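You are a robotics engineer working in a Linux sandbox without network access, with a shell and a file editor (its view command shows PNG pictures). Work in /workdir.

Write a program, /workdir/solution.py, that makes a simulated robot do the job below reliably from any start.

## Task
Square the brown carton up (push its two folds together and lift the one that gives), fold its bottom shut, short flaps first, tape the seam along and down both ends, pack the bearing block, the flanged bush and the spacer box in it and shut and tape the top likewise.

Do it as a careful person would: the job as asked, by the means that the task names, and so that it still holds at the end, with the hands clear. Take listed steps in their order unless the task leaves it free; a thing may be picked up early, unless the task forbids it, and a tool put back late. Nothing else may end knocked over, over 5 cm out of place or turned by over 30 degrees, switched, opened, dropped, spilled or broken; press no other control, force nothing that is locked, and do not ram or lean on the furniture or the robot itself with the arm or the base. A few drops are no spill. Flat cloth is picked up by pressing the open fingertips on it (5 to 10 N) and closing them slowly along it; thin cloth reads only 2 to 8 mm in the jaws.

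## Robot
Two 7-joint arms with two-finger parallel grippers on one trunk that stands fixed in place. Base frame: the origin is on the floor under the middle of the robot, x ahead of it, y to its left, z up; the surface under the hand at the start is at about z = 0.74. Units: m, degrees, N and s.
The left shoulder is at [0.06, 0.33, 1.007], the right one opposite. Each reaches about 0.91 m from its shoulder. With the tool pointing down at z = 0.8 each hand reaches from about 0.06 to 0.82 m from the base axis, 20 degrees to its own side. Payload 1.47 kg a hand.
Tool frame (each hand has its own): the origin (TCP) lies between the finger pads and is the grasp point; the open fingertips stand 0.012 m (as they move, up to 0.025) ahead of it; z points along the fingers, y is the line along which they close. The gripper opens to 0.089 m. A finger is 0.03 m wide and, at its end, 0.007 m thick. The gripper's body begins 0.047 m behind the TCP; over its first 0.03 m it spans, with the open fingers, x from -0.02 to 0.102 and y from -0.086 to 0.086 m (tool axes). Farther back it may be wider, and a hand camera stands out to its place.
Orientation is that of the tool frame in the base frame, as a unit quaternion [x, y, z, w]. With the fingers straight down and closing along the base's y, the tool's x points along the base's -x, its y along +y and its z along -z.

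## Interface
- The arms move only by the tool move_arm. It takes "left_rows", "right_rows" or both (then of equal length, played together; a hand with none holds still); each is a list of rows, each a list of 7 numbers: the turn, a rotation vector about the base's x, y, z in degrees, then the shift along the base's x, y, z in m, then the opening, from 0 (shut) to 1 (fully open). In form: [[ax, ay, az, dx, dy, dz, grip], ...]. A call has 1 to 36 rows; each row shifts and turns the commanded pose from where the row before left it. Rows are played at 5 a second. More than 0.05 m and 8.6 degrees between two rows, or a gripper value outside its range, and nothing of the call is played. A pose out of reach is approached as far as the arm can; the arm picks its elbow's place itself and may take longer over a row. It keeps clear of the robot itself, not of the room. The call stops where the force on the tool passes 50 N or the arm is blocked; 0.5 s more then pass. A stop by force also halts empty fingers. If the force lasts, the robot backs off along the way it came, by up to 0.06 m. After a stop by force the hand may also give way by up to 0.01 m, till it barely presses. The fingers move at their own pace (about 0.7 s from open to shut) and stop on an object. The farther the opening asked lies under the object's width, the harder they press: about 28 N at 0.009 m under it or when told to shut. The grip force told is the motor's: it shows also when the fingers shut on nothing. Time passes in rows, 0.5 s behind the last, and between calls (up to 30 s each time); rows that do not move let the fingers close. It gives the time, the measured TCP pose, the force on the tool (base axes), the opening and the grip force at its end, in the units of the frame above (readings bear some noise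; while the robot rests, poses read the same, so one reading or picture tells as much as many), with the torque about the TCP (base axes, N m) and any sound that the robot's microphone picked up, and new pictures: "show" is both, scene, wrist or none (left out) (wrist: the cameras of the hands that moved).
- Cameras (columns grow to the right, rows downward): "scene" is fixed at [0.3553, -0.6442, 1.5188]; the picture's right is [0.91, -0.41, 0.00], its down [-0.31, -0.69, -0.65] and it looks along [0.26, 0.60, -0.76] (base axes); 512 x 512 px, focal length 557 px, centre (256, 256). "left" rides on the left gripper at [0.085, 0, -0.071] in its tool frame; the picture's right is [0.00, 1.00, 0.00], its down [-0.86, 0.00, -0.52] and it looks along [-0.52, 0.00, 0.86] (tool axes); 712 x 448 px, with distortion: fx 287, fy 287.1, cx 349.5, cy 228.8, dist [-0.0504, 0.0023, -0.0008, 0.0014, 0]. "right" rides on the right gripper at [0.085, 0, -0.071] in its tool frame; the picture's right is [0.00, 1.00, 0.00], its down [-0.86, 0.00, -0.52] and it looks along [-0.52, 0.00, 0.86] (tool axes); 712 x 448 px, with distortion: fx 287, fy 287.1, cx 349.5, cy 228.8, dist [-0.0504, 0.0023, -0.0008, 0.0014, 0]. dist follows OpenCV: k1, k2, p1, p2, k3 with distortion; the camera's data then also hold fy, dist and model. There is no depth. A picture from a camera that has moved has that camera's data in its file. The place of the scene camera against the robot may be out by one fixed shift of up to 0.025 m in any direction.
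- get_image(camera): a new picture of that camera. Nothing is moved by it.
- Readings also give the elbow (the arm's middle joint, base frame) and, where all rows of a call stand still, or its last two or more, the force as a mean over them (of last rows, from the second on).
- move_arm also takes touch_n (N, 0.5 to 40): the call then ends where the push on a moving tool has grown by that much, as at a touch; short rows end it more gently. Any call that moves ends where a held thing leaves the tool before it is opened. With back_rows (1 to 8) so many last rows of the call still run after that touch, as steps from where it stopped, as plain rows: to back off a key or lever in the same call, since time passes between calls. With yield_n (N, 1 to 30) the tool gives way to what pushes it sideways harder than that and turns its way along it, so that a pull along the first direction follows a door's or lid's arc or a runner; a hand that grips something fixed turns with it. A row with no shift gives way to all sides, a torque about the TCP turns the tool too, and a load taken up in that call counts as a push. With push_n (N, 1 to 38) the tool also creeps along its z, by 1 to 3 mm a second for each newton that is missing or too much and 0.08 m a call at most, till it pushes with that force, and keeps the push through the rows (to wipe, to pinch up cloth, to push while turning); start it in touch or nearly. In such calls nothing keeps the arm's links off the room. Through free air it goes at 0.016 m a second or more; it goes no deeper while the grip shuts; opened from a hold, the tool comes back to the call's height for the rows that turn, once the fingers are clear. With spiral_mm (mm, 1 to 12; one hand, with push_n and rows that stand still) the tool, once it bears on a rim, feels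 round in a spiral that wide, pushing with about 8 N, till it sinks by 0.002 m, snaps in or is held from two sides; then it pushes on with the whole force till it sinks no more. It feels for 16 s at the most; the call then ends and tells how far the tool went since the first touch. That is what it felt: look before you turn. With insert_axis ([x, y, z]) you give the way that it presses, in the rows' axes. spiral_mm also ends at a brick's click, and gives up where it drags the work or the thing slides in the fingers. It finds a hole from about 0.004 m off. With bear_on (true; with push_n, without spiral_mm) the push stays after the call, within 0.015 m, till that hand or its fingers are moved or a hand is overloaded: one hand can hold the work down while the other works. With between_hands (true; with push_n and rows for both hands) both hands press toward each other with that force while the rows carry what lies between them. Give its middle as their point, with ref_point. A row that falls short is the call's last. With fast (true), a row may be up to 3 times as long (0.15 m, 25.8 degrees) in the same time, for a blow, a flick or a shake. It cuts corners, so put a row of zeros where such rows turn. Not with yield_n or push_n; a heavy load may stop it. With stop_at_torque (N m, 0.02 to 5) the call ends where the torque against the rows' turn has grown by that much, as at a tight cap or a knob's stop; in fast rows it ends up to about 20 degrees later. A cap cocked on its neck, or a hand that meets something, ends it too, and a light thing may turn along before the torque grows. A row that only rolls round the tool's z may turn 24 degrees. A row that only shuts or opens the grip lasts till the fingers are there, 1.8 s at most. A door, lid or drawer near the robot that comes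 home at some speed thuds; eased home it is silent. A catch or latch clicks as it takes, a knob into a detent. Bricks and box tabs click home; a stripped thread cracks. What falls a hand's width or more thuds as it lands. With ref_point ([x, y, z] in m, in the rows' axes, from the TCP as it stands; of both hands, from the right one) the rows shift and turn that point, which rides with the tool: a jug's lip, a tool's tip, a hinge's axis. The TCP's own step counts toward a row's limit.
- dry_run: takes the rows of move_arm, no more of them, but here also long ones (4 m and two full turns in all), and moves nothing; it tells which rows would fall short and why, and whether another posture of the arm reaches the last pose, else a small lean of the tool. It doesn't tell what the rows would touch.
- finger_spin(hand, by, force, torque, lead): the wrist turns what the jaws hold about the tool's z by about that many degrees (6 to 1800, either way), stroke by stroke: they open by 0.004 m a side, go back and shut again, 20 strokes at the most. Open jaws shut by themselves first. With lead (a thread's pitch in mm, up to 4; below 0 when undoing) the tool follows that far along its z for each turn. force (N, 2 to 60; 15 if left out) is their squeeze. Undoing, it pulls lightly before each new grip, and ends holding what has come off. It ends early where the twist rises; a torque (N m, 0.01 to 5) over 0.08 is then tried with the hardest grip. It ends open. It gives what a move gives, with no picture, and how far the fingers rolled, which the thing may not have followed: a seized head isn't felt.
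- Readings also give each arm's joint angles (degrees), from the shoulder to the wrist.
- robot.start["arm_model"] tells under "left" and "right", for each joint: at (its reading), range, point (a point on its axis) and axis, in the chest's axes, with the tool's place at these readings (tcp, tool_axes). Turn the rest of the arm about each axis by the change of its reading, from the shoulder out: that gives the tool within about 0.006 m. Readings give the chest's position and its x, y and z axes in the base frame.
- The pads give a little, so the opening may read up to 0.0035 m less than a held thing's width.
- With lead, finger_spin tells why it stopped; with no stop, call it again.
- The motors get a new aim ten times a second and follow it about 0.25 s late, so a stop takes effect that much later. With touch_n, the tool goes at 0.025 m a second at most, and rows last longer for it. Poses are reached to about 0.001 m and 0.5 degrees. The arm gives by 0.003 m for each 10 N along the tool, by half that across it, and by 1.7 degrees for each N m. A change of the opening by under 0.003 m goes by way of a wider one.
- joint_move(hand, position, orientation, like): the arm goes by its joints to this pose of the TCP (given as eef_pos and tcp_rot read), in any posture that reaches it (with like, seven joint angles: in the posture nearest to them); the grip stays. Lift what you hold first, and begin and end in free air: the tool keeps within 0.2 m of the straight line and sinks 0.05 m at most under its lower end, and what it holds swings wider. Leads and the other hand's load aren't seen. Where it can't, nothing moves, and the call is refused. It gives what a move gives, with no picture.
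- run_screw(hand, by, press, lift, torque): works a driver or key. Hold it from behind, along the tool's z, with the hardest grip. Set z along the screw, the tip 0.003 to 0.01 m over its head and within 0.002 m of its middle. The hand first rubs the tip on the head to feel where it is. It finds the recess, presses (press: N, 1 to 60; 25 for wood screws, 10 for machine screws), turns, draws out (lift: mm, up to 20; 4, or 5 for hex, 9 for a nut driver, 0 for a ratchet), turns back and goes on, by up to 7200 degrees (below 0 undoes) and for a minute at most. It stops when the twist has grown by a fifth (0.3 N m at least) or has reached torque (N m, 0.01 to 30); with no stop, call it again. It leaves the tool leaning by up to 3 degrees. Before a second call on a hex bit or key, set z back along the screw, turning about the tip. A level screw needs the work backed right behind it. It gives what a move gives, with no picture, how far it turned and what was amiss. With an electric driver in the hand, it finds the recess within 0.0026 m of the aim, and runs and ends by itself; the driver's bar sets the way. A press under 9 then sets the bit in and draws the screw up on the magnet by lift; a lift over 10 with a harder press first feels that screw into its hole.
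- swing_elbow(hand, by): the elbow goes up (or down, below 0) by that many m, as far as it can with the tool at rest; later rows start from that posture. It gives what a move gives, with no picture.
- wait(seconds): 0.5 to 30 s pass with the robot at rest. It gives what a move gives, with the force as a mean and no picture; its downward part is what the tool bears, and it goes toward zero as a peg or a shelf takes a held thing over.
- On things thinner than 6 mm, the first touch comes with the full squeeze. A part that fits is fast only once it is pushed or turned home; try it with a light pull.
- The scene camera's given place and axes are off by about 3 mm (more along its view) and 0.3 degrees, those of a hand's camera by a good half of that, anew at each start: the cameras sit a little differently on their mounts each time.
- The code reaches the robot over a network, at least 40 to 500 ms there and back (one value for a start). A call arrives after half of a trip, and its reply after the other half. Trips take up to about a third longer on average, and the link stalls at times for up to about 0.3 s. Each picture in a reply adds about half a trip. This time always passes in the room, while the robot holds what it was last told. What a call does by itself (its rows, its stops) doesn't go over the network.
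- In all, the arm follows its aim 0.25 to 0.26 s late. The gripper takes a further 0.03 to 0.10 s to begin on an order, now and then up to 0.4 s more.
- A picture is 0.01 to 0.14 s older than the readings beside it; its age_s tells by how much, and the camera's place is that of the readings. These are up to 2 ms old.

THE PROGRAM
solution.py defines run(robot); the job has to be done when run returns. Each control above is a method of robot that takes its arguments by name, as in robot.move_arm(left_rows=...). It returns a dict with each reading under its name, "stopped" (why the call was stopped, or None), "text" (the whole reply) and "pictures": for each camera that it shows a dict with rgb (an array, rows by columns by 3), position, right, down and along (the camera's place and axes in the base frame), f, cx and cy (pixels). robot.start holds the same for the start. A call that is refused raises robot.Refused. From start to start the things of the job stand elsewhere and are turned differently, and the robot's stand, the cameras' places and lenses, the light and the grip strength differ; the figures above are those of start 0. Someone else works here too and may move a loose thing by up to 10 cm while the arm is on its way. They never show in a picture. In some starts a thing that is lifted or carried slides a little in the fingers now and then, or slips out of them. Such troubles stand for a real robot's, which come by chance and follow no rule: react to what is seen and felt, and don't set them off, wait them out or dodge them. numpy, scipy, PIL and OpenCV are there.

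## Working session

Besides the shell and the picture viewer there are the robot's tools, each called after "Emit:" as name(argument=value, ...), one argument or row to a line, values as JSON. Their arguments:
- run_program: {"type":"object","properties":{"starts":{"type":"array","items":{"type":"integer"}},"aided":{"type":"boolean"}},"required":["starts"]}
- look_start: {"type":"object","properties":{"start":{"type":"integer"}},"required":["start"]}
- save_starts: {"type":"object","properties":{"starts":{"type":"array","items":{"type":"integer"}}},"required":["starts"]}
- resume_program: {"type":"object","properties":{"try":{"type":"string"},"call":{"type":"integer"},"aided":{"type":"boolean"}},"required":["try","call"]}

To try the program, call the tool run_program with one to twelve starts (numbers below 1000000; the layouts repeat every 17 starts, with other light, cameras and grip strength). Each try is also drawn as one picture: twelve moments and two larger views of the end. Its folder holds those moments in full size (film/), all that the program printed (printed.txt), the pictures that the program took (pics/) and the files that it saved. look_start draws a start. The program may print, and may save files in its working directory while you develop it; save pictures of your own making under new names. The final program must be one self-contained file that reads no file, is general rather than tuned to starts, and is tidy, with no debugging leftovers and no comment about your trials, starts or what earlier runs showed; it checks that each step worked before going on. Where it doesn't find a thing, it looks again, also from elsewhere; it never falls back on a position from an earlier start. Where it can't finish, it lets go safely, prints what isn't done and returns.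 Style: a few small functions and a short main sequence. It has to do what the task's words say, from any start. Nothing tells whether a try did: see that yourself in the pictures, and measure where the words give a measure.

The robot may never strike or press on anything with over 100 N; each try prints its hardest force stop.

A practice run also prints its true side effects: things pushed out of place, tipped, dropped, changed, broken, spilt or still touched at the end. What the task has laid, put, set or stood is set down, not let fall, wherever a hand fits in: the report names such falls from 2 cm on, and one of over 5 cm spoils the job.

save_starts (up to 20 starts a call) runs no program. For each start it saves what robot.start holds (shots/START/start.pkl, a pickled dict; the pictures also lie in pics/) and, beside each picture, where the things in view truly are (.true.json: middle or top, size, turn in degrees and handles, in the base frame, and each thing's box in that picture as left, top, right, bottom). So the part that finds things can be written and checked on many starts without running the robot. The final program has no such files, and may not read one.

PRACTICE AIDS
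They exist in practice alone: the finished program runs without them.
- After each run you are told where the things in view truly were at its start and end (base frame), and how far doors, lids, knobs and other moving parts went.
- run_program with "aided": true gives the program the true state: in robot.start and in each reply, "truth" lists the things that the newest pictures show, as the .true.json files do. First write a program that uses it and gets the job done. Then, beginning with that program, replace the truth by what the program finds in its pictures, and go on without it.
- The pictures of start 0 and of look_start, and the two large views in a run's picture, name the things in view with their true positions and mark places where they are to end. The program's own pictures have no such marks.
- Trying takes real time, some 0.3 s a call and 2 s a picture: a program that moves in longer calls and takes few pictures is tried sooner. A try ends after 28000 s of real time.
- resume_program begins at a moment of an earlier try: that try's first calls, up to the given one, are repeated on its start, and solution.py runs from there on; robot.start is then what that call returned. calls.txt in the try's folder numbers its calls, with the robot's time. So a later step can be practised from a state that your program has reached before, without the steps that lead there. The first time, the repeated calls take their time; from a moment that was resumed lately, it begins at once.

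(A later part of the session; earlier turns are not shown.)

```bash
cd /workdir/src; wc -l *.py; cat a_geo.py b_arms.py
```

```text
   121 a_geo.py
    88 b_arms.py
   193 c_see.py
    11 chk.py
   456 d_job.py
    33 k.py
    19 mk.py
    37 off.py
   858 prog.py
     7 t1.py
     8 t2.py
    21 t3.py
    22 t4.py
    11 t5.py
    14 t6.py
    15 x1.py
   181 z_dev.py
  2095 total
"""Erects the brown carton, tapes its bottom, packs three parts in it and tapes its top."""
from contextlib import suppress
from functools import lru_cache

import cv2
import numpy as np
from numpy.linalg import inv, norm
from scipy.spatial.transform import Rotation

X, Y, UP = np.eye(3)
SIDE = {"left": 1, "right": -1}
TABLE, JAWS = 0.74, 0.089
ELBOW_UP, ELBOW_OUT = [25, 10, -15, 110, 10, 60, 0], [100, -65, -100, 130, -15, 20, -125]

# The carton: half its inner length and width, half the height of its long and short walls.
LENGTH, WIDTH, LONG_WALL, SHORT_WALL = 0.1, 0.075, 0.0505, 0.047
FLAP, BOARD = 0.075, 0.0035
LID = LONG_WALL + BOARD

# Its shapes. Standing, they are the angles by which the upper flaps are folded in: short, long, short, long.
FLAT, LYING, ON_END, TAPED = "flat", "lying", "on end", "taped"
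OPEN, BRACED, HALF_SHUT, FOLDED = (0, 0, 0, 0), (41, 0, 0, 0), (58, 0, 58, 0), (87, 41, 87, 41)


class Trouble(Exception):
    """A step did not work."""


def need(condition, trouble):
    if not condition:
        raise Trouble(trouble)


# ---------------------------------------------------------------- geometry

def sin(degrees):
    return np.sin(np.radians(degrees))


def cos(degrees):
    return np.cos(np.radians(degrees))


def pose(position=(0, 0, 0), axes=np.eye(3)):
    frame = np.eye(4)
    frame[:3, :3], frame[:3, 3] = axes, position
    return frame


def shift(x=0.0, y=0.0, z=0.0):
    return pose([x, y, z])


def turn(degrees, axis=UP):
    return pose(axes=Rotation.from_rotvec(axis * np.radians(degrees)).as_matrix())


def aim(z, x):
    """The turn whose z axis is z and whose x axis is nearest to x."""
    z, y = np.divide(z, norm(z)), np.cross(z, x) / norm(np.cross(z, x))
    return pose(axes=np.column_stack([np.cross(y, z), y, z]))


def above(frame, height):
    return shift(z=height) @ frame


def placed(frame, points):
    return points @ frame[:3, :3].T + frame[:3, 3]


def heading(frame):
    return np.degrees(np.arctan2(frame[1, 0], frame[0, 0]))


def step(a, b):
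    """The turn and shift from pose a to pose b, as a row has them."""
    return np.r_[np.degrees(Rotation.from_matrix(b[:3, :3] @ a[:3, :3].T).as_rotvec()), b[:3, 3] - a[:3, 3]]


def apart(a, b):
    return norm(a[:3, 3] - b[:3, 3])


def between(a, b, share):
    """A level pose part of the way from a to b."""
    return pose(step(a, b)[3:] * share) @ a @ turn(step(a, b)[2] * share)


def wrist(tool):
    """A tool pose as lean, roll and position; blending these never winds the wrist up."""
    axis = np.cross(-UP, tool[:3, 2])
    lean = axis * np.arccos(np.clip(-tool[2, 2], -1, 1)) / max(norm(axis), 1e-9)
    return np.r_[np.degrees(lean), heading(Rotation.from_rotvec(-lean).as_matrix() @ tool[:3, :3]), tool[:3, 3]]


def from_wrist(values):
    return pose(values[4:], Rotation.from_rotvec(np.radians(values[:3])).as_matrix()) @ turn(values[3]) @ aim(-UP, X)


def fingertips(y, z, lean, camera, grip):
    """The tool, leaning towards +y, with one edge of its fingertips at (0, y, z).

    The edge is that on the camera's side, which is towards +y (camera = 1) or -y (camera = -1).
    """
    ahead = np.interp(grip, [0, 0.5, 0.65, 0.8, 1], [0.0245, 0.0237, 0.0216, 0.0185, 0.0126])
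    return shift(0, y, z) @ aim([0, -sin(lean), -cos(lean)], camera * Y) @ shift(-0.015, 0, -ahead)


def watching(eye, target):
    """The tool pose that has the hand's camera at eye, looking at target."""
    along = np.subtract(target, eye)
    return pose(eye) @ aim(along, np.cross(along, X)) @ inv(shift(0.085, 0, -0.071) @ aim([-0.517, 0, 0.856], Y))


def in_reach(tool):
    """Whether the left hand can take this pose."""
    x, y, z = placed(inv(tool), np.array([0.06, 0.33, 1.007]))
    return np.hypot(np.hypot(x, y) - 0.076, z + 0.247) < 0.62 and -150 < wrist(tool)[3] < 120


# ---------------------------------------------------------------- moving

class Arms:
    """Moves the hands through poses and keeps the newest readings."""

    def __init__(self, robot):
        self.robot, self.reply, self.heard = robot, robot.start, []
        self.goal = {hand: self.at(hand) for hand in SIDE}
        self.grip = dict.fromkeys(SIDE, 1.0)
        self.brown = {}
        self.loads = {}  # for each hand that carries something, the tool pose that puts it back

    def at(self, hand):
        return pose(self.reply[hand + "_eef_pos"], Rotation.from_quat(self.reply[hand + "_tcp_rot"]).as_matrix())

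    def force(self, hand):
        return np.array(self.reply.get(hand + "_mean force", self.reply[hand + "_force"]))

    def width(self, hand):
        return self.reply[hand + "_width"]

    def move(self, ways, speed=0.2, grip=None, settle=False, **options):
        """Takes each hand in ways through its list of poses, the hands in step. Tells whether a touch ended it."""
        if grip is not None:
            self.grip.update(dict.fromkeys(ways, float(grip)))
        path, last = [], np.array([wrist(self.goal[hand]) for hand in ways])
        for poses in zip(*ways.values()):
            change = np.array([wrist(tool) for tool in poses]) - last
            count = max(max(norm(c[4:]) * 5 / speed, (norm(c[:3]) + abs(c[3])) / 8.5) for c in change)
            path += [[from_wrist(w) for w in last + change * share] for share in np.linspace(0, 1, int(count) + 2)[1:]]
            last = last + change
        path += path[-1:] * (3 if settle else 0)
        while path:
            count = len(path) if len(path) <= 36 else 32
            stopped = self.play(list(ways), path[:count], options)
            if "left the tool" in stopped:  # also told when fingers come off what they have pressed
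                lost = [self.loads.pop(hand) for hand in list(self.loads) if hand + " hand" in stopped]
                need(not lost, "a thing slipped out of the fingers")
                count = int(stopped.split("row ")[1].split()[0]) - 1
                return self.move(dict(zip(ways, zip(*path[count:]))), speed, **options)
            if stopped:
                need("as was asked" in stopped, stopped)
                return True
            path = path[count:]
        return False

    def play(self, hands, path, options):
        rows = {hand + "_rows": [] for hand in hands}
        for poses in path:
            for hand, tool in zip(hands, poses):
                rows[hand + "_rows"].append(step(self.goal[hand], tool).tolist() + [self.grip[hand]])
                self.goal[hand] = tool
        self.reply = self.robot.move_arm(**rows, **options)
        self.heard += self.reply["text"].partition("heard: ")[2].partition("\n")[0].split(", ")
        for hand in SIDE:
            fell_short = apart(self.goal[hand], self.at(hand)) > 0.006 + 0.001 * norm(self.force(hand))
            if fell_short or self.reply["stopped"]:
                self.goal[hand] = self.at(hand)
        return self.reply["stopped"] or ""

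    def go(self, hand, *poses, **how):
        return self.move({hand: poses or [self.goal[hand]]}, **how)

    def both(self, place, values, **how):
        """Moves both hands through place(side, value) for each of the values."""
        return self.move({hand: [place(side, value) for value in values] for hand, side in SIDE.items()}, **how)

    def reposture(self, hand, tool, posture=ELBOW_UP):
        """Goes to a pose in free air with the arm in about this posture."""
        self.reply = self.robot.joint_move(hand=hand, position=tool[:3, 3].tolist(), like=posture,
                                           orientation=Rotation.from_matrix(tool[:3, :3]).as_quat().tolist())
        self.goal[hand] = self.at(hand) if self.reply["stopped"] else tool
        need(not self.reply["stopped"], self.reply["stopped"])

    def set_down(self, hand, tool, start=0.03):
        """Lowers the hand's load by feel from this height over the tool pose, and lets go once it stands."""
        self.go(hand, above(tool, start), speed=0.15)
        self.go(hand, above(tool, -0.01), speed=0.02, touch_n=3)
        need(apart(self.at(hand), tool) < 0.045, "something is in the way")
        del self.loads[hand]
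        self.go(hand, grip=min(1, (self.width(hand) + 0.011) / JAWS))

    def look(self, *hands):
        self.move({hand: [self.goal[hand]] for hand in hands})
        pictures = {hand: self.robot.get_image(camera=hand)["pictures"][hand] for hand in hands}
        return [View(picture, self.brown.setdefault(hand, brown_of(picture))) for hand, picture in pictures.items()]
```

```bash
cd /workdir/src; cat c_see.py
```

```text
# ---------------------------------------------------------------- seeing

def blurred(image, width):
    return cv2.GaussianBlur(np.float32(image), (0, 0), width)


def sample(image, pixels):
    return cv2.remap(image, np.float32(pixels.real), np.float32(pixels.imag), cv2.INTER_LINEAR)


def tints_of(rgb):
    """Each pixel's brightness, redness and blueness, as logarithms."""
    red, green, blue = cv2.split(np.log(blurred(rgb, 0.7) + 8))
    return np.dstack([green, red - green, blue - green])


def brown_of(picture):
    """The table's tints in a picture that it mostly fills; they take out a camera's colour cast."""
    return np.median(tints_of(picture["rgb"][120:280, 160:550]), axis=(0, 1))


class View:
    """A picture without distortion, its tints relative to the table's."""

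    def __init__(self, picture, brown):
        lens = np.array([[picture["f"], 0, picture["cx"]], [0, picture["fy"], picture["cy"]], [0, 0, 1]])
        maps = cv2.initUndistortRectifyMap(lens, np.float64(picture["dist"]), None, lens, picture["rgb"].shape[1::-1], cv2.CV_32F)
        self.tints = tints_of(cv2.remap(picture["rgb"], *maps, cv2.INTER_CUBIC, borderMode=cv2.BORDER_REPLICATE)) - brown
        self.matrix = lens @ [picture["right"], picture["down"], picture["along"]]
        self.eye = np.array(picture["position"])

    def pixels(self, points):
        """Where points show, as column + 1j * row."""
        u, v, depth = np.moveaxis((points - self.eye) @ self.matrix.T, -1, 0)
        return (u + 1j * v) / np.maximum(depth, 0.01)

    def outlines(self, colour, height, least, most):
        """The patches of a colour whose area is in these bounds, as x and y at this height over the table."""
        mask = cv2.morphologyEx(np.uint8(COLOURS[colour](*cv2.split(self.tints))), cv2.MORPH_OPEN, np.ones((2, 2)))
        for contour in cv2.findContours(mask, cv2.RETR_EXTERNAL, cv2.CHAIN_APPROX_NONE)[0]:
            rays = np.c_[contour[:, 0], np.ones(len(contour))] @ inv(self.matrix).T
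            outline = np.float32(self.eye[:2] + rays[:, :2] * (self.eye[2] - TABLE - height) / np.maximum(-rays[:, 2:], 0.05))
            if least < cv2.contourArea(outline) < most:
                yield outline

    def support(self, pairs, blur):
        """How well the picture bears out an edge through each of these pairs of near points."""
        at, beside = np.moveaxis(self.pixels(pairs), -1, 0)
        return (sample(self.edges(round(blur, 1)), at) @ [1, 1j] * np.conj(beside - at) / (beside - at + 1e-9)).real

    @lru_cache(8)
    def edges(self, blur):
        """How sharp an edge each pixel lies on, as a vector that turns twice as fast as the edge."""
        down, right = np.gradient(np.dstack([self.tints[..., 0], 3 * blurred(self.tints[..., 1:], 0.8)]), axis=(0, 1))
        edges = ((down - 1j * right) ** 2).sum(2)
        edges /= abs(edges) + blurred(abs(edges), 3) + 3e-4
        return blurred(np.dstack([edges.real, edges.imag]), blur)


class Model:
    """A thing's edges: those of flat panels, each given by three corners, and level rings (radius, z)."""

    def __init__(self, panels=(), rings=(), frame=pose()):
        self.panels = [placed(frame, corners) for corners in panels]
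        sides = [side for a, b, c in self.panels for side in ((a, b), (a, c), (b, b + c - a), (c, b + c - a))]
        spacing = max([0.0] + [norm(b - a) for a, b in sides]) / 16
        lines = [np.linspace(a, b, int(norm(b - a) / spacing) + 3)[1:] for a, b in sides]
        round_it = np.linspace(0, 360, 41)
        lines += [placed(frame, np.c_[r * cos(round_it), r * sin(round_it), z + 0 * round_it]) for r, z in rings]
        self.pairs = np.vstack([np.stack([line, line + np.gradient(line, axis=0) / 10], 1)[:-1] for line in lines])

    def seen_from(self, eye):
        pairs = self.pairs
        for a, b, c in self.panels:
            u, v, far = ((pairs[:, 0] - eye) @ np.linalg.pinv([b - a, c - a, a - eye])).T
            pairs = pairs[(far < 1.015) | (np.minimum(u, v) < 0) | (np.maximum(u, v) > far)]
        return pairs

    def fit(self, views, guess, reach, twist, grain):
        """Shifts and turns the guess in its xy plane, in ever finer steps. Gives the best score and its pose."""
        for grain, angle in (grain, 3.0), (grain / 2.7, 1.1), (grain / 8, 0.4):
            count = int(reach / grain)
            grid = grain * np.mgrid[-count:count + 1, -count:count + 1].reshape(2, -1).T @ guess[:3, :2].T
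            turned = [guess @ turn(degrees) for degrees in np.arange(-twist, twist + 0.1, angle)]
            scores = 0
            for view in views:
                eye = placed(inv(guess), view.eye)
                pairs, blur = self.seen_from(eye), 0.5 + 100 * grain / norm(eye)
                scores += np.array([view.support(placed(frame, pairs) + grid[:, None, None], blur).mean(1) for frame in turned])
            best = np.unravel_index(scores.argmax(), scores.shape)
            guess, reach, twist = pose(grid[best[1]]) @ turned[best[0]], 1.6 * grain, min(twist, 1.6 * angle)
        return scores[best] / len(views), guess


def panel(frame, half, height):
    """A panel that stands on the frame's x axis."""
    return placed(frame, np.array([[-half, 0, 0], [half, 0, 0], [-half, 0, height]]))


def box(x, y, low, high, frame=pose()):
    """The four walls and the lid of a box that reaches x and y from its middle."""
    walls = [panel(frame @ turn(90 * quarter) @ shift(0, b, low), a, high - low) for quarter, (a, b) in enumerate(2 * [(x, y), (y, x)])]
    return walls + [panel(frame @ shift(0, y, high) @ turn(90, X), x, 2 * y)]


def hinge(carton, yaw):
    """A flap's hinge, y pointing outward: yaw 0 and 180 are the short flaps, 90 and 270 the long ones."""
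    return carton @ turn(yaw) @ (shift(0, WIDTH, LONG_WALL) if yaw % 180 else shift(0, LENGTH, SHORT_WALL))


def flap_panel(yaw, angle):
    return panel(hinge(pose(), yaw) @ turn(angle, X) @ shift(y=BOARD / 2), LENGTH if yaw % 180 else WIDTH, FLAP)


def carton_model(shape, floor):
    """The carton with its middle at the origin, on a table at z = floor."""
    if shape == FLAT:
        return Model([panel(shift(0, -0.05, 0.01) @ turn(90, X), LONG_WALL + FLAP, far) for far in (0.2, -0.152)])
    if shape == LYING:
        return Model(box(LONG_WALL + FLAP, LENGTH, floor, -floor, pose(axes=[X, Y - 0.08 * UP, UP])))
    if shape == ON_END:
        return Model(box(WIDTH + 0.002, 0.088, floor, -floor, shift(y=0.036)))
    if shape == TAPED:
        return Model(box(WIDTH + 0.002, LENGTH + 0.001, floor, LID) + box(0.024, LENGTH, floor, LID)[4:])
    return Model(box(WIDTH + 0.002, LENGTH + 0.002, floor, 0.049)[:4] + list(map(flap_panel, (0, 90, 180, 270), shape)))


def tape_shows(views, carton):
    """Whether the lid is redder all along its seam than beside it."""
    seam = placed(carton, np.array([[[x, y, LID] for y in np.linspace(-0.085, 0.085, 7)] for x in (0, -0.05, 0.05)]))
    redness = np.array([sample(blurred(view.tints[..., 1], 1.5), view.pixels(seam)) for view in views])
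    return (redness[:, 0] - redness[:, 1:].max(1)).max(0).min() > 0.07


def find_carton(views, shape, guess, wide):
    """The carton's pose, if it has this shape."""
    reach, twist = (0.22, 60) if wide else (0.125, 21)
    score, found = carton_model(shape, TABLE - guess[2, 3]).fit(views, guess, reach, twist, 0.008)
    return found if score > 0.21 and (shape != TAPED or tape_shows(views, found)) else None


COLOURS = {"wood": lambda bright, red, blue: (bright > -0.6) & (abs(red) < 0.08) & (abs(blue) < 0.15),
           "white": lambda bright, red, blue: (bright > -0.2) & (red < -0.07) & (red > -0.35) & (blue > 0.16),
           "blue": lambda bright, red, blue: (red < -0.42) & (blue > 0.55),
           "brass": lambda bright, red, blue: (blue + red < -0.17) & (red < 0.15),
           "red": lambda bright, red, blue: (red > 0.4) & (blue > 0)}


def find_room(views):
    """The x of the table's near edge, and that of the leaflet's foot."""
    def nearest(colour):
        outlines = [outline for view in views for outline in view.outlines(colour, 0, 0.02, np.inf)]
        points = np.vstack([[[1.0, 0]]] + outlines)
        return points[abs(points[:, 1]) < 0.25, 0]
    edge, foot = nearest("wood").min(), nearest("white")
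    return edge, foot[foot > min(edge + 0.2, 0.99)].min()


# The gun's frame has its origin on top of the roll's hub and its x axis along the handle.
GUN = "tape gun"
ROLL = [(0.0135, 0.004), (0.0375, -0.001), (0.0545, -0.001)]
BUSH = [(0.0165, 0.03), (0.0115, 0.03), (0.023, 0.005)]

# Each thing's colour, with the height and the area at which it shows, and the ways in which the thing
# can lie: its model, how far it can be turned, and its width for fingers that close along y and along x.
THINGS = {GUN: ("red", 0.053, 0.0045, [(Model(box(0.064, 0.01, -0.03, -0.01, shift(-0.124, -0.027)), ROLL), 90, (0.022, 1))]),
          "flanged bush": ("brass", 0.015, 0.0012, [(Model(rings=BUSH), 0, (0.033, 0.033)),
                                                    (Model((), BUSH, shift(0, 0.015, 0.023) @ turn(104, X)), 180, (0.03, 1))]),
          "bearing block": ("blue", 0.02, 0.003, [(Model(box(0.035, y / 2, 0, z)), 90, (y, 0.07)) for y, z in ((0.04, 0.026), (0.026, 0.04))]),
          "spacer box": ("white", 0.025, 0.003, [(Model(box(0.035, y / 2, 0, z)), 90, (y, 0.07)) for y, z in ((0.045, 0.03), (0.03, 0.045))])}


def find(views, name):
    """A thing's place and its widths: the best fit at any patch of its colour."""
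    colour, height, area, ways = THINGS[name]
    best, found = 0.35, None
    for view in views:
        for outline in view.outlines(colour, height, area / 3, area * 2.5):
            (x, y), _ = cv2.minEnclosingCircle(outline)
            for model, twist, widths in ways if 0.28 < x < 0.95 and abs(y) < 0.75 else ():
                score, place = model.fit([view], shift(x, y, TABLE + height * (name == GUN)), 0.017, twist, 0.004)
                if score > best:
                    best, found = score, (place, widths)
    return found


def gun_in_hand(view, expected):
    """Where the gun is, if it has slid or swung between the fingers."""
    score, place = Model((), ROLL, turn(-90, X)).fit([view], expected @ turn(90, X), 0.025, 15, 0.002)
    need(score > 0.2, "the tape gun does not sit in the hand as it should")
    return place @ turn(-90, X)
```

```bash
cd /workdir/src; head -c 29000 d_job.py
```

```text
# ---------------------------------------------------------------- the work place

# Each part's place along the carton's seam, the side of the hand's camera there
# and the lean of the tool, which keeps the gripper off the end walls.
PARTS = {"flanged bush": (0.0, -1, 13), "bearing block": (-0.058, 1, -20), "spacer box": (0.058, -1, -20)}


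class Job:
    """The arms, the work place, and where and how each thing was last seen."""

    def __init__(self, robot):
        self.arms, self.seen, self.widths = Arms(robot), {}, {}
        self.work = self.carton = self.shape = self.gun_home = None

    def spot(self, views, name):
        found = find(views, name)
        if found:
            self.seen[name], self.widths[name] = found
        return bool(found)


def overview(side, x=0.5, y=0.25):
    return watching([x, side * y - 0.05, 1.2], [x + 0.06, side * y - 0.05, TABLE])


def locate(job, hand, name):
    """Looks for a thing from where the hand is, then from one high place after the other."""
    places = [(0.5, 0.3), (0.6, 0.45), (0.42, 0.5), (0.6, 0.2), (0.52, 0.1)]
    while not job.spot(job.arms.look(hand), name):
        need(places, f"the {name} is not to be seen")
        job.arms.go(hand, overview(SIDE[hand], *places.pop(0)), grip=1)


def survey(job):
    for hand, side in SIDE.items():
        job.arms.reposture(hand, overview(side))
    views = job.arms.look(*SIDE)
    for name in THINGS:
        if not job.spot(views, name):
            locate(job, "left" if name in PARTS else "right", name)
    edge, foot = find_room(views)
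    job.work = shift(min(foot - 0.19, max(0.56, edge + 0.125)), max(0.0, job.seen[GUN][1, 3] + 0.39), TABLE)


def see_carton(job, shape, expected):
    """Brings both hands up beside the work place and finds the carton, which must have this shape."""
    middle = job.work[:3, 3]
    for again, (x, y, z) in enumerate([(0, 0.27, 0.45), (0.05, 0.33, 0.49)]):
        rest = {hand: [watching(middle + [x, y * side, z], middle + [-0.04, 0, 0.08])] for hand, side in SIDE.items()}
        job.arms.move(rest, grip=1)
        for hand in SIDE:
            job.arms.reposture(hand, *rest[hand])
        found = find_carton(job.arms.look(*SIDE), shape, expected, again or shape == FLAT)
        if found is not None:
            job.carton, job.shape = found, shape
            return
    raise Trouble("the carton does not look as it should")


def check_placed(job, shape, place):
    see_carton(job, shape, place)
    need(apart(job.carton, place) < 0.03 and abs(step(job.carton, place)[2]) < 7, "the carton did not follow the hand")


def pick(job, hand, name, grasp):
    """Grips a thing where a last look from just above finds it; grasp() gives the tool pose and the width."""
    arms = job.arms
    for _ in range(6):
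        hover = above(grasp()[0], 0.11)
        arms.go(hand, above(hover, max(0, arms.goal[hand][2, 3] - hover[2, 3]) / 2), hover, grip=1)
        locate(job, hand, name)
        tool, width = grasp()
        if apart(arms.goal[hand], above(tool, 0.11)) > 0.025:
            continue
        opening = min(1, (width + 0.026) / JAWS)
        arms.go(hand, above(tool, 0.05), grip=opening)
        if not arms.go(hand, tool, touch_n=6):
            arms.go(hand, grip=0)
            if abs(arms.width(hand) - width) < 0.005:
                arms.loads[hand] = tool
                return tool
            arms.go(hand, grip=opening)
        arms.go(hand, above(tool, 0.11))
    raise Trouble(f"the {name} could not be gripped")


def on_part(place, lean):
    return place @ shift(z=0.019 + 0.012 * abs(sin(lean))) @ aim([sin(lean), 0, -cos(lean)], X) @ shift(z=-0.014)


def part_grasp(job, name, leans, quarters):
    """The easiest tool pose that grips a part, and the part's width there."""
    for lean in leans:
        grips = [(on_part(job.seen[name] @ turn(90 * k), lean), job.widths[name][k % 2]) for k in quarters]
        grips = [(tool, width) for tool, width in grips if width < JAWS and in_reach(tool) and in_reach(above(tool, 0.11))]
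        if grips:
            return min(grips, key=lambda grip: (grip[1], abs(wrist(grip[0])[3] + 15)))
    raise Trouble(f"the {name} is out of reach")


def park(job, name):
    """Sets a part down on a free spot to the left of the work place."""
    tool = pick(job, "left", name, lambda: part_grasp(job, name, (0, 15, 30, 45), range(4)))
    spots = [job.work @ shift(x, y) for x in np.arange(-0.06, 0.1, 0.02) for y in (0.36, 0.42, 0.48)]
    spot = min(spots, key=lambda spot: apart(spot, job.seen[name]) + sum(
        20 * max(0, 0.11 - apart(spot, job.seen[other])) for other in PARTS if other != name))
    across = pose(spot[:3, 3] - job.seen[name][:3, 3])
    job.arms.go("left", above(tool, 0.04), above(across @ tool, 0.04))
    job.arms.set_down("left", across @ tool)
    job.seen[name] = across @ job.seen[name]
    job.arms.go("left", above(across @ tool, 0.11))


def make_room(job):
    for name in sorted(PARTS, key=lambda name: -job.seen[name][1, 3]):
        x, y, _ = step(job.work, job.seen[name])[3:]
        if y < 0.32 or x > 0.1:
            park(job, name)


# ---------------------------------------------------------------- erecting and turning the carton

def drag_flat(job):
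    """Slides the flat carton to the work place under the open fingers."""
    see_carton(job, FLAT, job.work)
    arms, flat = job.arms, job.carton
    press = shift(0, -0.085, 0.0205) @ aim(-UP, X)
    arms.go("right", above(flat @ press, 0.1), above(flat @ press, 0.012))
    arms.go("right", flat @ press, speed=0.03)
    arms.go("right", *[between(flat, job.work, share) @ press for share in np.linspace(0, 1, 12)], speed=0.06)
    arms.go("right", above(job.work @ press, 0.05))
    check_placed(job, FLAT, job.work)


def at_fold(side, y, z, lean):
    return fingertips(y, z, side * lean, -side, 0.6)


def squaring(side, angle):
    """The left hand bars the lower fold; the right one leads the other along its arc."""
    if side < 0:
        return at_fold(side, 0.002 - LENGTH - 0.148 * cos(angle), BOARD + 0.148 * sin(angle), np.interp(angle, [10, 90], [16, 0]))
    lean = np.interp(angle, [20, 50, 110], [6, 18, 66])
    z = 0.03 * sin(lean) + np.interp(angle, [20, 40, 110], [-0.001, 0.001, 0.004])
    return at_fold(side, LENGTH + (BOARD * (1 - cos(angle)) - max(0, z - 0.007) * cos(angle)) / sin(angle), z, lean)


def locking(angle, off=0.0):
    """The left fingertips on the short bottom flap of the lying carton."""
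    radius = np.interp(angle, [0, 90], [0.062, 0.047])
    return (shift(-SHORT_WALL, LENGTH, 0.08) @ turn(angle) @ shift(-radius, BOARD + off + 0.005)
            @ turn(np.interp(angle, [0, 90], [5, 25]) - angle) @ aim([0, -sin(66), -cos(66)], -Y) @ shift(z=-0.0245))


def square_up(job):
    """Pushes the folds together, lifts the upper one and folds a short flap in to brace the carton."""
    arms, work, flat = job.arms, job.work, job.carton

    def beside(side, gap, height=0.0):
        y, z, lean = (LENGTH, 0.0015, 6) if side > 0 else (-0.245, 0.0075, 16)
        return at_fold(side, y + side * gap, z + height, lean)

    arms.both(lambda side, height: flat @ beside(side, 0.015, height), [0.1, 0.01], grip=0.6)
    arms.both(lambda side, gap: flat @ beside(side, gap), [0.015, 0], speed=0.03)
    arms.both(lambda side, share: between(flat, work, share) @ beside(side, 0), np.linspace(0, 1, 10), speed=0.05)
    arms.go("right", *[work @ at_fold(-1, y, z, 16) for y, z in ((-0.24, 0.014), (-0.235, 0.018), (-0.23, 0.02))], speed=0.015)
    arms.go("right", work @ squaring(-1, 15), speed=0.05)
    arms.both(lambda side, angle: work @ squaring(side, angle), [*range(15, 109, 3), *range(105, 89, -3)])
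    arms.go("right", work @ shift(0, -0.003, -0.006) @ squaring(-1, 90), speed=0.03, settle=True)
    need(arms.force("right")[2] > 6, "the carton did not rise")
    arms.go("left", shift(0, 0.03, 0.03) @ arms.goal["left"], work @ locking(0, 0.02), grip=0)
    arms.go("left", *[work @ locking(angle) for angle in range(0, 101, 4)], speed=0.05)
    arms.go("left", *[work @ locking(angle, 0.005) for angle in range(80, 0, -15)], work @ locking(0, 0.06))
    arms.go("right", shift(0, -0.01, 0.02) @ arms.goal["right"], speed=0.03)
    see_carton(job, LYING, work @ shift(0, -0.004, WIDTH + BOARD))


def carry(job, yaw, roll, shape, height):
    """Clamps the carton between the hands, rolls it about their line and stands it on the work place.

    With yaw 0 the hands are on its short walls, with 90 on its long ones; height is that of its middle at the end.
    """
    arms, start, end = job.arms, job.carton @ turn(-yaw), above(job.work, height)

    def clamp(side, share, gap, lift=0.0):
        return (above(between(start, end, share), lift) @ turn(roll * (share - 0.5), Y)
                @ fingertips(side * ((WIDTH if yaw else LENGTH) + gap), 0, side * 55, -side, 0.6))

    for hand, side in SIDE.items():
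        arms.reposture(hand, clamp(side, 0, 0.13, 0.2), ELBOW_OUT)
    arms.both(lambda side, lift: clamp(side, 0, 0.09, lift), [0.13], grip=0.6)
    need(not arms.both(lambda side, gap: clamp(side, 0, gap), [0.02], touch_n=10), "something is in the way")
    arms.both(lambda side, gap: clamp(side, 0, gap), [-0.0015], speed=0.03, settle=True)
    need((arms.force("left") - arms.force("right")) @ start[:3, 1] > 6, "the hands did not get hold of the carton")
    arms.both(lambda side, share: clamp(side, share, -0.0015, 0.025 + 0.035 * sin(2 * roll * share)), np.linspace(0, 1, 19), speed=0.1)
    arms.both(lambda side, gap: clamp(side, 1, gap), [-0.0015, -0.0015, 0.012], speed=0.03)
    arms.both(lambda side, lift: clamp(side, 1, 0.04 + lift / 2, lift), [0, 0.1])
    see_carton(job, shape, end @ turn(yaw))


def swivel(job, for_taping):
    """Slides the standing carton round by a long flap, till its seam runs across or nearly ahead."""
    arms, start = job.arms, job.carton
    end = above(job.work, start[2, 3] - TABLE) @ turn(for_taping * np.interp(job.work[0, 3], [0.48, 0.56], [58, 68]))
    pinch = shift(-WIDTH - BOARD / 2, 0, LONG_WALL + 0.065) @ aim(-UP, -Y)
    arms.go("right", above(start @ pinch, 0.06), grip=0.4)
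    need(not arms.go("right", start @ pinch, touch_n=8), "something is in the way")
    arms.go("right", grip=0)
    arms.go("right", *[between(start, end, share) @ pinch for share in np.linspace(0, 1, 18)])
    arms.go("right", grip=0.3)
    arms.go("right", above(end @ pinch, 0.07))
    check_placed(job, job.shape, end)


# ---------------------------------------------------------------- folding the flaps

def folding(angle, lean=25, lift=None):
    """Shut fingertips on the free edge of a flap that is folded in by angle, from its hinge."""
    slope = max(angle, 90 - lean)
    lift = np.interp(angle, [30, 60], [-0.004, 0]) if lift is None else lift
    return fingertips(BOARD * cos(angle) - FLAP * sin(angle) + 0.015 * sin(slope),
                      BOARD * sin(angle) + FLAP * cos(angle) - 0.015 * cos(slope) + lift, lean, 1, 0)


def crease(arms, hand, flap, end, start=0):
    """Folds a flap in from the angle start to the angle end and lets it spring back."""
    if not start:
        arms.go(hand, flap @ folding(0, lift=0.05), flap @ folding(0, lift=0.008), grip=0)
    arms.go(hand, *[flap @ folding(angle) for angle in range(start, 91, 6)], speed=0.06, settle=True)
    need(arms.force(hand)[2] > 1, "a flap was not under the fingers")
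    arms.go(hand, *[flap @ folding(angle) for angle in np.linspace(90, end, 5)], speed=0.06)
    arms.go(hand, *[flap @ folding(angle, lift=0) for angle in range(end, 35, -15)], flap @ folding(10, lift=0.05),
            flap @ shift(y=0.1) @ folding(0, lift=0.07))


def fold_short_flaps(job):
    for hand, yaw in ("left", 0), ("right", 180):
        crease(job.arms, hand, hinge(job.carton, yaw), 118)
    see_carton(job, HALF_SHUT, job.carton)


def fold_long_flaps(job):
    """The open left hand holds both short flaps down till the first long flap lies over them."""
    arms, carton = job.arms, job.carton
    first = hinge(carton, 90)

    def straddle(z, x=0.025):
        return carton @ shift(x, 0, z + 0.0126) @ aim(-UP, X)

    def leaning(angle):
        return first @ folding(angle, np.interp(angle, [0, 50, 90], [30, 50, 25]))

    arms.go("right", first @ folding(0, 30, 0.05), first @ folding(0, 30, 0.008), grip=0)
    arms.go("left", straddle(0.17), straddle(0.135), grip=1)
    need(not arms.go("left", straddle(0.0465), touch_n=15), "something is in the way")
    arms.go("right", *map(leaning, range(0, 51, 5)), speed=0.05)
    arms.go("left", straddle(0.16), straddle(0.18, 0.125))
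    arms.go("right", *map(leaning, range(55, 91, 5)))
    crease(arms, "right", first, 95, start=90)
    crease(arms, "left", hinge(carton, 270), 95)
    see_carton(job, FOLDED, carton)


# ---------------------------------------------------------------- taping

GUN_GRIP = shift(-0.092, -0.027, -0.022) @ aim([1, 0, -1], X)
ROLLER = shift(0.103, -0.0585, -0.024)
CORNER = 0.02


def on_seam(way):
    """The roller's middle, the carton's normal and the gun's tilt, this far along the tape's way."""
    slope = np.sign(way) * np.interp(abs(way), [LENGTH, LENGTH + CORNER], [0, 90])
    normal = np.array([0, sin(slope), cos(slope)])
    edge = [0, np.clip(way, -LENGTH, LENGTH), LONG_WALL - max(0, abs(way) - LENGTH - CORNER)]
    return edge + 0.0155 * normal, normal, np.interp(way, [0, LENGTH], [0, 52])


class Roller:
    """Runs the held gun's roller over the carton with an even push."""

    def __init__(self, arms, carton):
        self.arms, self.carton, self.grip = arms, carton, inv(ROLLER) @ GUN_GRIP
        self.way, self.offset = -0.172, np.zeros(3)
        arms.go("right", self.tool([0, -0.13, 0.085], 0), self.tool([0, -0.125, 0], 0), settle=True)
        self.weight = arms.force("right")
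        gun = gun_in_hand(*arms.look("right"), arms.at("right") @ inv(GUN_GRIP))
        self.grip = inv(gun @ ROLLER) @ arms.at("right")

    def tool(self, middle, tilt):
        return self.carton @ pose(middle) @ aim(-X, [0, -sin(tilt), -cos(tilt)]) @ self.grip

    @staticmethod
    def push(way):
        return np.interp(way, [-0.127, -0.115, -0.1, -0.09, 0, 0.09, 0.1, 0.115, 0.127],
                         [5.4, 2.5, 2, 8, 8.5, 6.8, 2.5, 2.5, 5.6])

    def pressing(self, way, tilt=None):
        """The tool pose that gives the wanted push, seeing that the arm and the grip yield."""
        middle, normal, usual = on_seam(way)
        tilt = usual if tilt is None else tilt
        force = self.push(way) * normal - np.cross(normal, X)
        lever = middle - (inv(self.carton) @ self.tool(middle, tilt))[:3, 3]
        return self.tool(middle + self.offset - 0.00075 * force - 0.036 * np.cross(np.cross(lever, force), lever), tilt)

    def roll(self, *stations):
        """Rolls on from station to station, setting the push right at each. Tells how often the tape ripped off."""
        ripped = self.arms.heard.count("rip")
        for way in stations:
            _, normal, tilt = on_seam(way)
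            give = 0.00075 + 0.0014 * (normal @ [0, cos(tilt), -sin(tilt)]) ** 2
            for _ in range(8):
                ways = np.linspace(self.way, way, int((way - self.way) / 0.004) + 1)
                self.arms.go("right", *map(self.pressing, ways), speed=0.04, settle=True)
                self.way = way
                excess = (self.arms.force("right") - self.weight) @ self.carton[:3, :3] @ normal - self.push(way)
                self.offset += 0.8 * give * excess * normal
                if abs(excess) < 0.2 * self.push(way) - 0.4:
                    break
            else:
                raise Trouble("the roller does not bear on the carton")
        return self.arms.heard.count("rip") - ripped

    def cut(self):
        """Tips the blade into the tape and takes the gun away."""
        snapped = self.arms.heard.count("snap")
        for tilt in range(44, 29, -4):
            self.arms.go("right", self.pressing(self.way, tilt), speed=0.04)
            if self.arms.heard.count("snap") > snapped:
                break
        self.arms.go("right", self.tool([0, 0.135, 0], tilt), self.tool([0, 0.14, 0.1], tilt), speed=0.08)
        return self.arms.heard.count("snap") > snapped


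def bear_down(arms, tool, push):
    """Lowers the left hand from this pose till it pushes down with about that force."""
    for _ in range(5):
        arms.go("left", tool, speed=0.04, settle=True)
        missing = push - arms.force("left")[2]
        if abs(missing) < 2.5:
            return
        tool = above(tool, -np.clip(0.0006 * missing, -0.004, 0.004))
    raise Trouble("the flaps do not lie where they should")


def tape(job):
    """The left hand holds the long flaps shut, first ahead of the gun and then beside it."""
    arms, carton = job.arms, job.carton

    def ahead(height, grip, x=0.0):
        return carton @ shift(x) @ fingertips(0.08, LID + height, 30, 1, grip)

    def beside(height, x=0.072):
        return carton @ shift(y=-0.02) @ turn(-90) @ fingertips(x, LID + height, 35, 1, 0.8)

    arms.go("left", ahead(0.12, 1), ahead(0.06, 1), grip=1)
    arms.go("left", ahead(0, 1), speed=0.06)
    arms.go("left", ahead(-0.006, 0.5), speed=0.03, grip=0.5)
    bear_down(arms, ahead(-0.011, 0.5), 17)
    tool = pick(job, "right", GUN, lambda: (job.seen[GUN] @ GUN_GRIP, job.widths[GUN][0]))
    job.gun_home = arms.loads["right"] = tool if job.gun_home is None else job.gun_home
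    arms.go("right", above(tool, 0.3), speed=0.12)
    roller = Roller(arms, carton)
    up, along = roller.roll(-0.172, -0.155, -0.138, -0.127), roller.roll(-0.09, -0.07, -0.045, -0.02, 0)
    arms.go("left", ahead(0.02, 0.5), speed=0.04)
    arms.go("left", ahead(0.03, 0.8, 0.1), beside(0.03, 0.1), beside(0.01), grip=0.8)
    bear_down(arms, beside(-0.01), 14)
    onward, down = roller.roll(0, 0.025, 0.05, 0.07, 0.09), roller.roll(0.13, 0.15, 0.172)
    cut = roller.cut()
    arms.go("right", above(job.gun_home, 0.3))
    arms.set_down("right", job.gun_home)
    arms.move({"left": [beside(0.08)], "right": [above(job.gun_home, 0.15)]})
    job.seen[GUN], job.gun_home = job.gun_home @ inv(GUN_GRIP), None
    see_carton(job, TAPED, carton)
    need(up and along and onward and down and cut, "the tape did not run off the roll all the way")


# ---------------------------------------------------------------- packing

def in_carton(job, name):
    x, y, _ = placed(inv(job.carton), job.seen[name][:3, 3])
    return abs(x) < WIDTH and abs(y) < LENGTH


def pack(job, name):
    arms, (along, camera, lean) = job.arms, PARTS[name]
    locate(job, "left", name)
    if not in_carton(job, name):
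        tool = pick(job, "left", name, lambda: part_grasp(job, name, [lean], (0, 2)))
        slot = job.carton @ shift(0, along, 0.006 - LID) @ turn(90 * camera)
        inside = on_part(slot, lean)
        arms.go("left", above(tool, 0.04), pose(tool[:3, 3] + 0.22 * UP, inside[:3, :3]), above(inside, 0.21), speed=0.15)
        arms.set_down("left", inside, 0.19)
        job.seen[name] = slot
        arms.go("left", above(inside, 0.2))
    see_carton(job, OPEN, job.carton)
    need(in_carton(job, name), f"the {name} is not in the carton")


# ---------------------------------------------------------------- the job

STEPS = [("find the things", survey),
         ("make room", make_room),
         ("bring the carton to the work place", drag_flat),
         ("square it up", square_up),
         ("stand it bottom up", carry, 0, 90, BRACED, LONG_WALL + FLAP),
         ("fold the short bottom flaps", fold_short_flaps),
         ("turn it for taping", swivel, True),
         ("fold the long bottom flaps", fold_long_flaps),
         ("tape the bottom", tape),
         ("set it straight", carry, 90, 0, TAPED, LONG_WALL + FLAP),
         ("tip it on its end", carry, 90, 90, ON_END, LENGTH + BOARD),
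         ("stand it on its bottom", carry, 90, 90, OPEN, LID),
         ("turn it for packing", swivel, False),
         *[(f"pack the {name}", pack, name) for name in PARTS],
         ("fold the short top flaps", fold_short_flaps),
         ("turn it for taping again", swivel, True),
         ("fold the long top flaps", fold_long_flaps),
         ("tape the top", tape)]


def let_go(arms):
    """Puts back what the hands carry and lifts them clear."""
    for hand in "right", "left":
        with suppress(Trouble, arms.robot.Refused):
            arms.go(hand, grip=0 if hand in arms.loads else max(0.3, arms.grip[hand]))
            arms.go(hand, above(arms.goal[hand], np.clip(1.1 - arms.goal[hand][2, 3], 0.05, 0.22)), speed=0.1)
            if hand in arms.loads:
                home = arms.loads[hand]
                arms.go(hand, above(home, 0.28))
                arms.set_down(hand, home, 0.06)
                arms.go(hand, above(home, 0.2))


def attempt(job, do, *arguments):
    """Tries a step up to five times, looking at the carton anew each time. Gives the trouble that remains."""
    for again in range(5):
        try:
            if again and job.shape:
                see_carton(job, job.shape, job.carton)
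            do(job, *arguments)
            return None
        except (Trouble, job.arms.robot.Refused) as error:
            trouble = error
            let_go(job.arms)
    return trouble


def run(robot):
    job = Job(robot)
    for index, (_, *task) in enumerate(STEPS):
        trouble = attempt(job, *task)
        if trouble:
            print(f"Stopped: {trouble}. Not done:", "; ".join(name for name, *_ in STEPS[index:]))
            return
    print("The carton is packed, shut and taped.")
```

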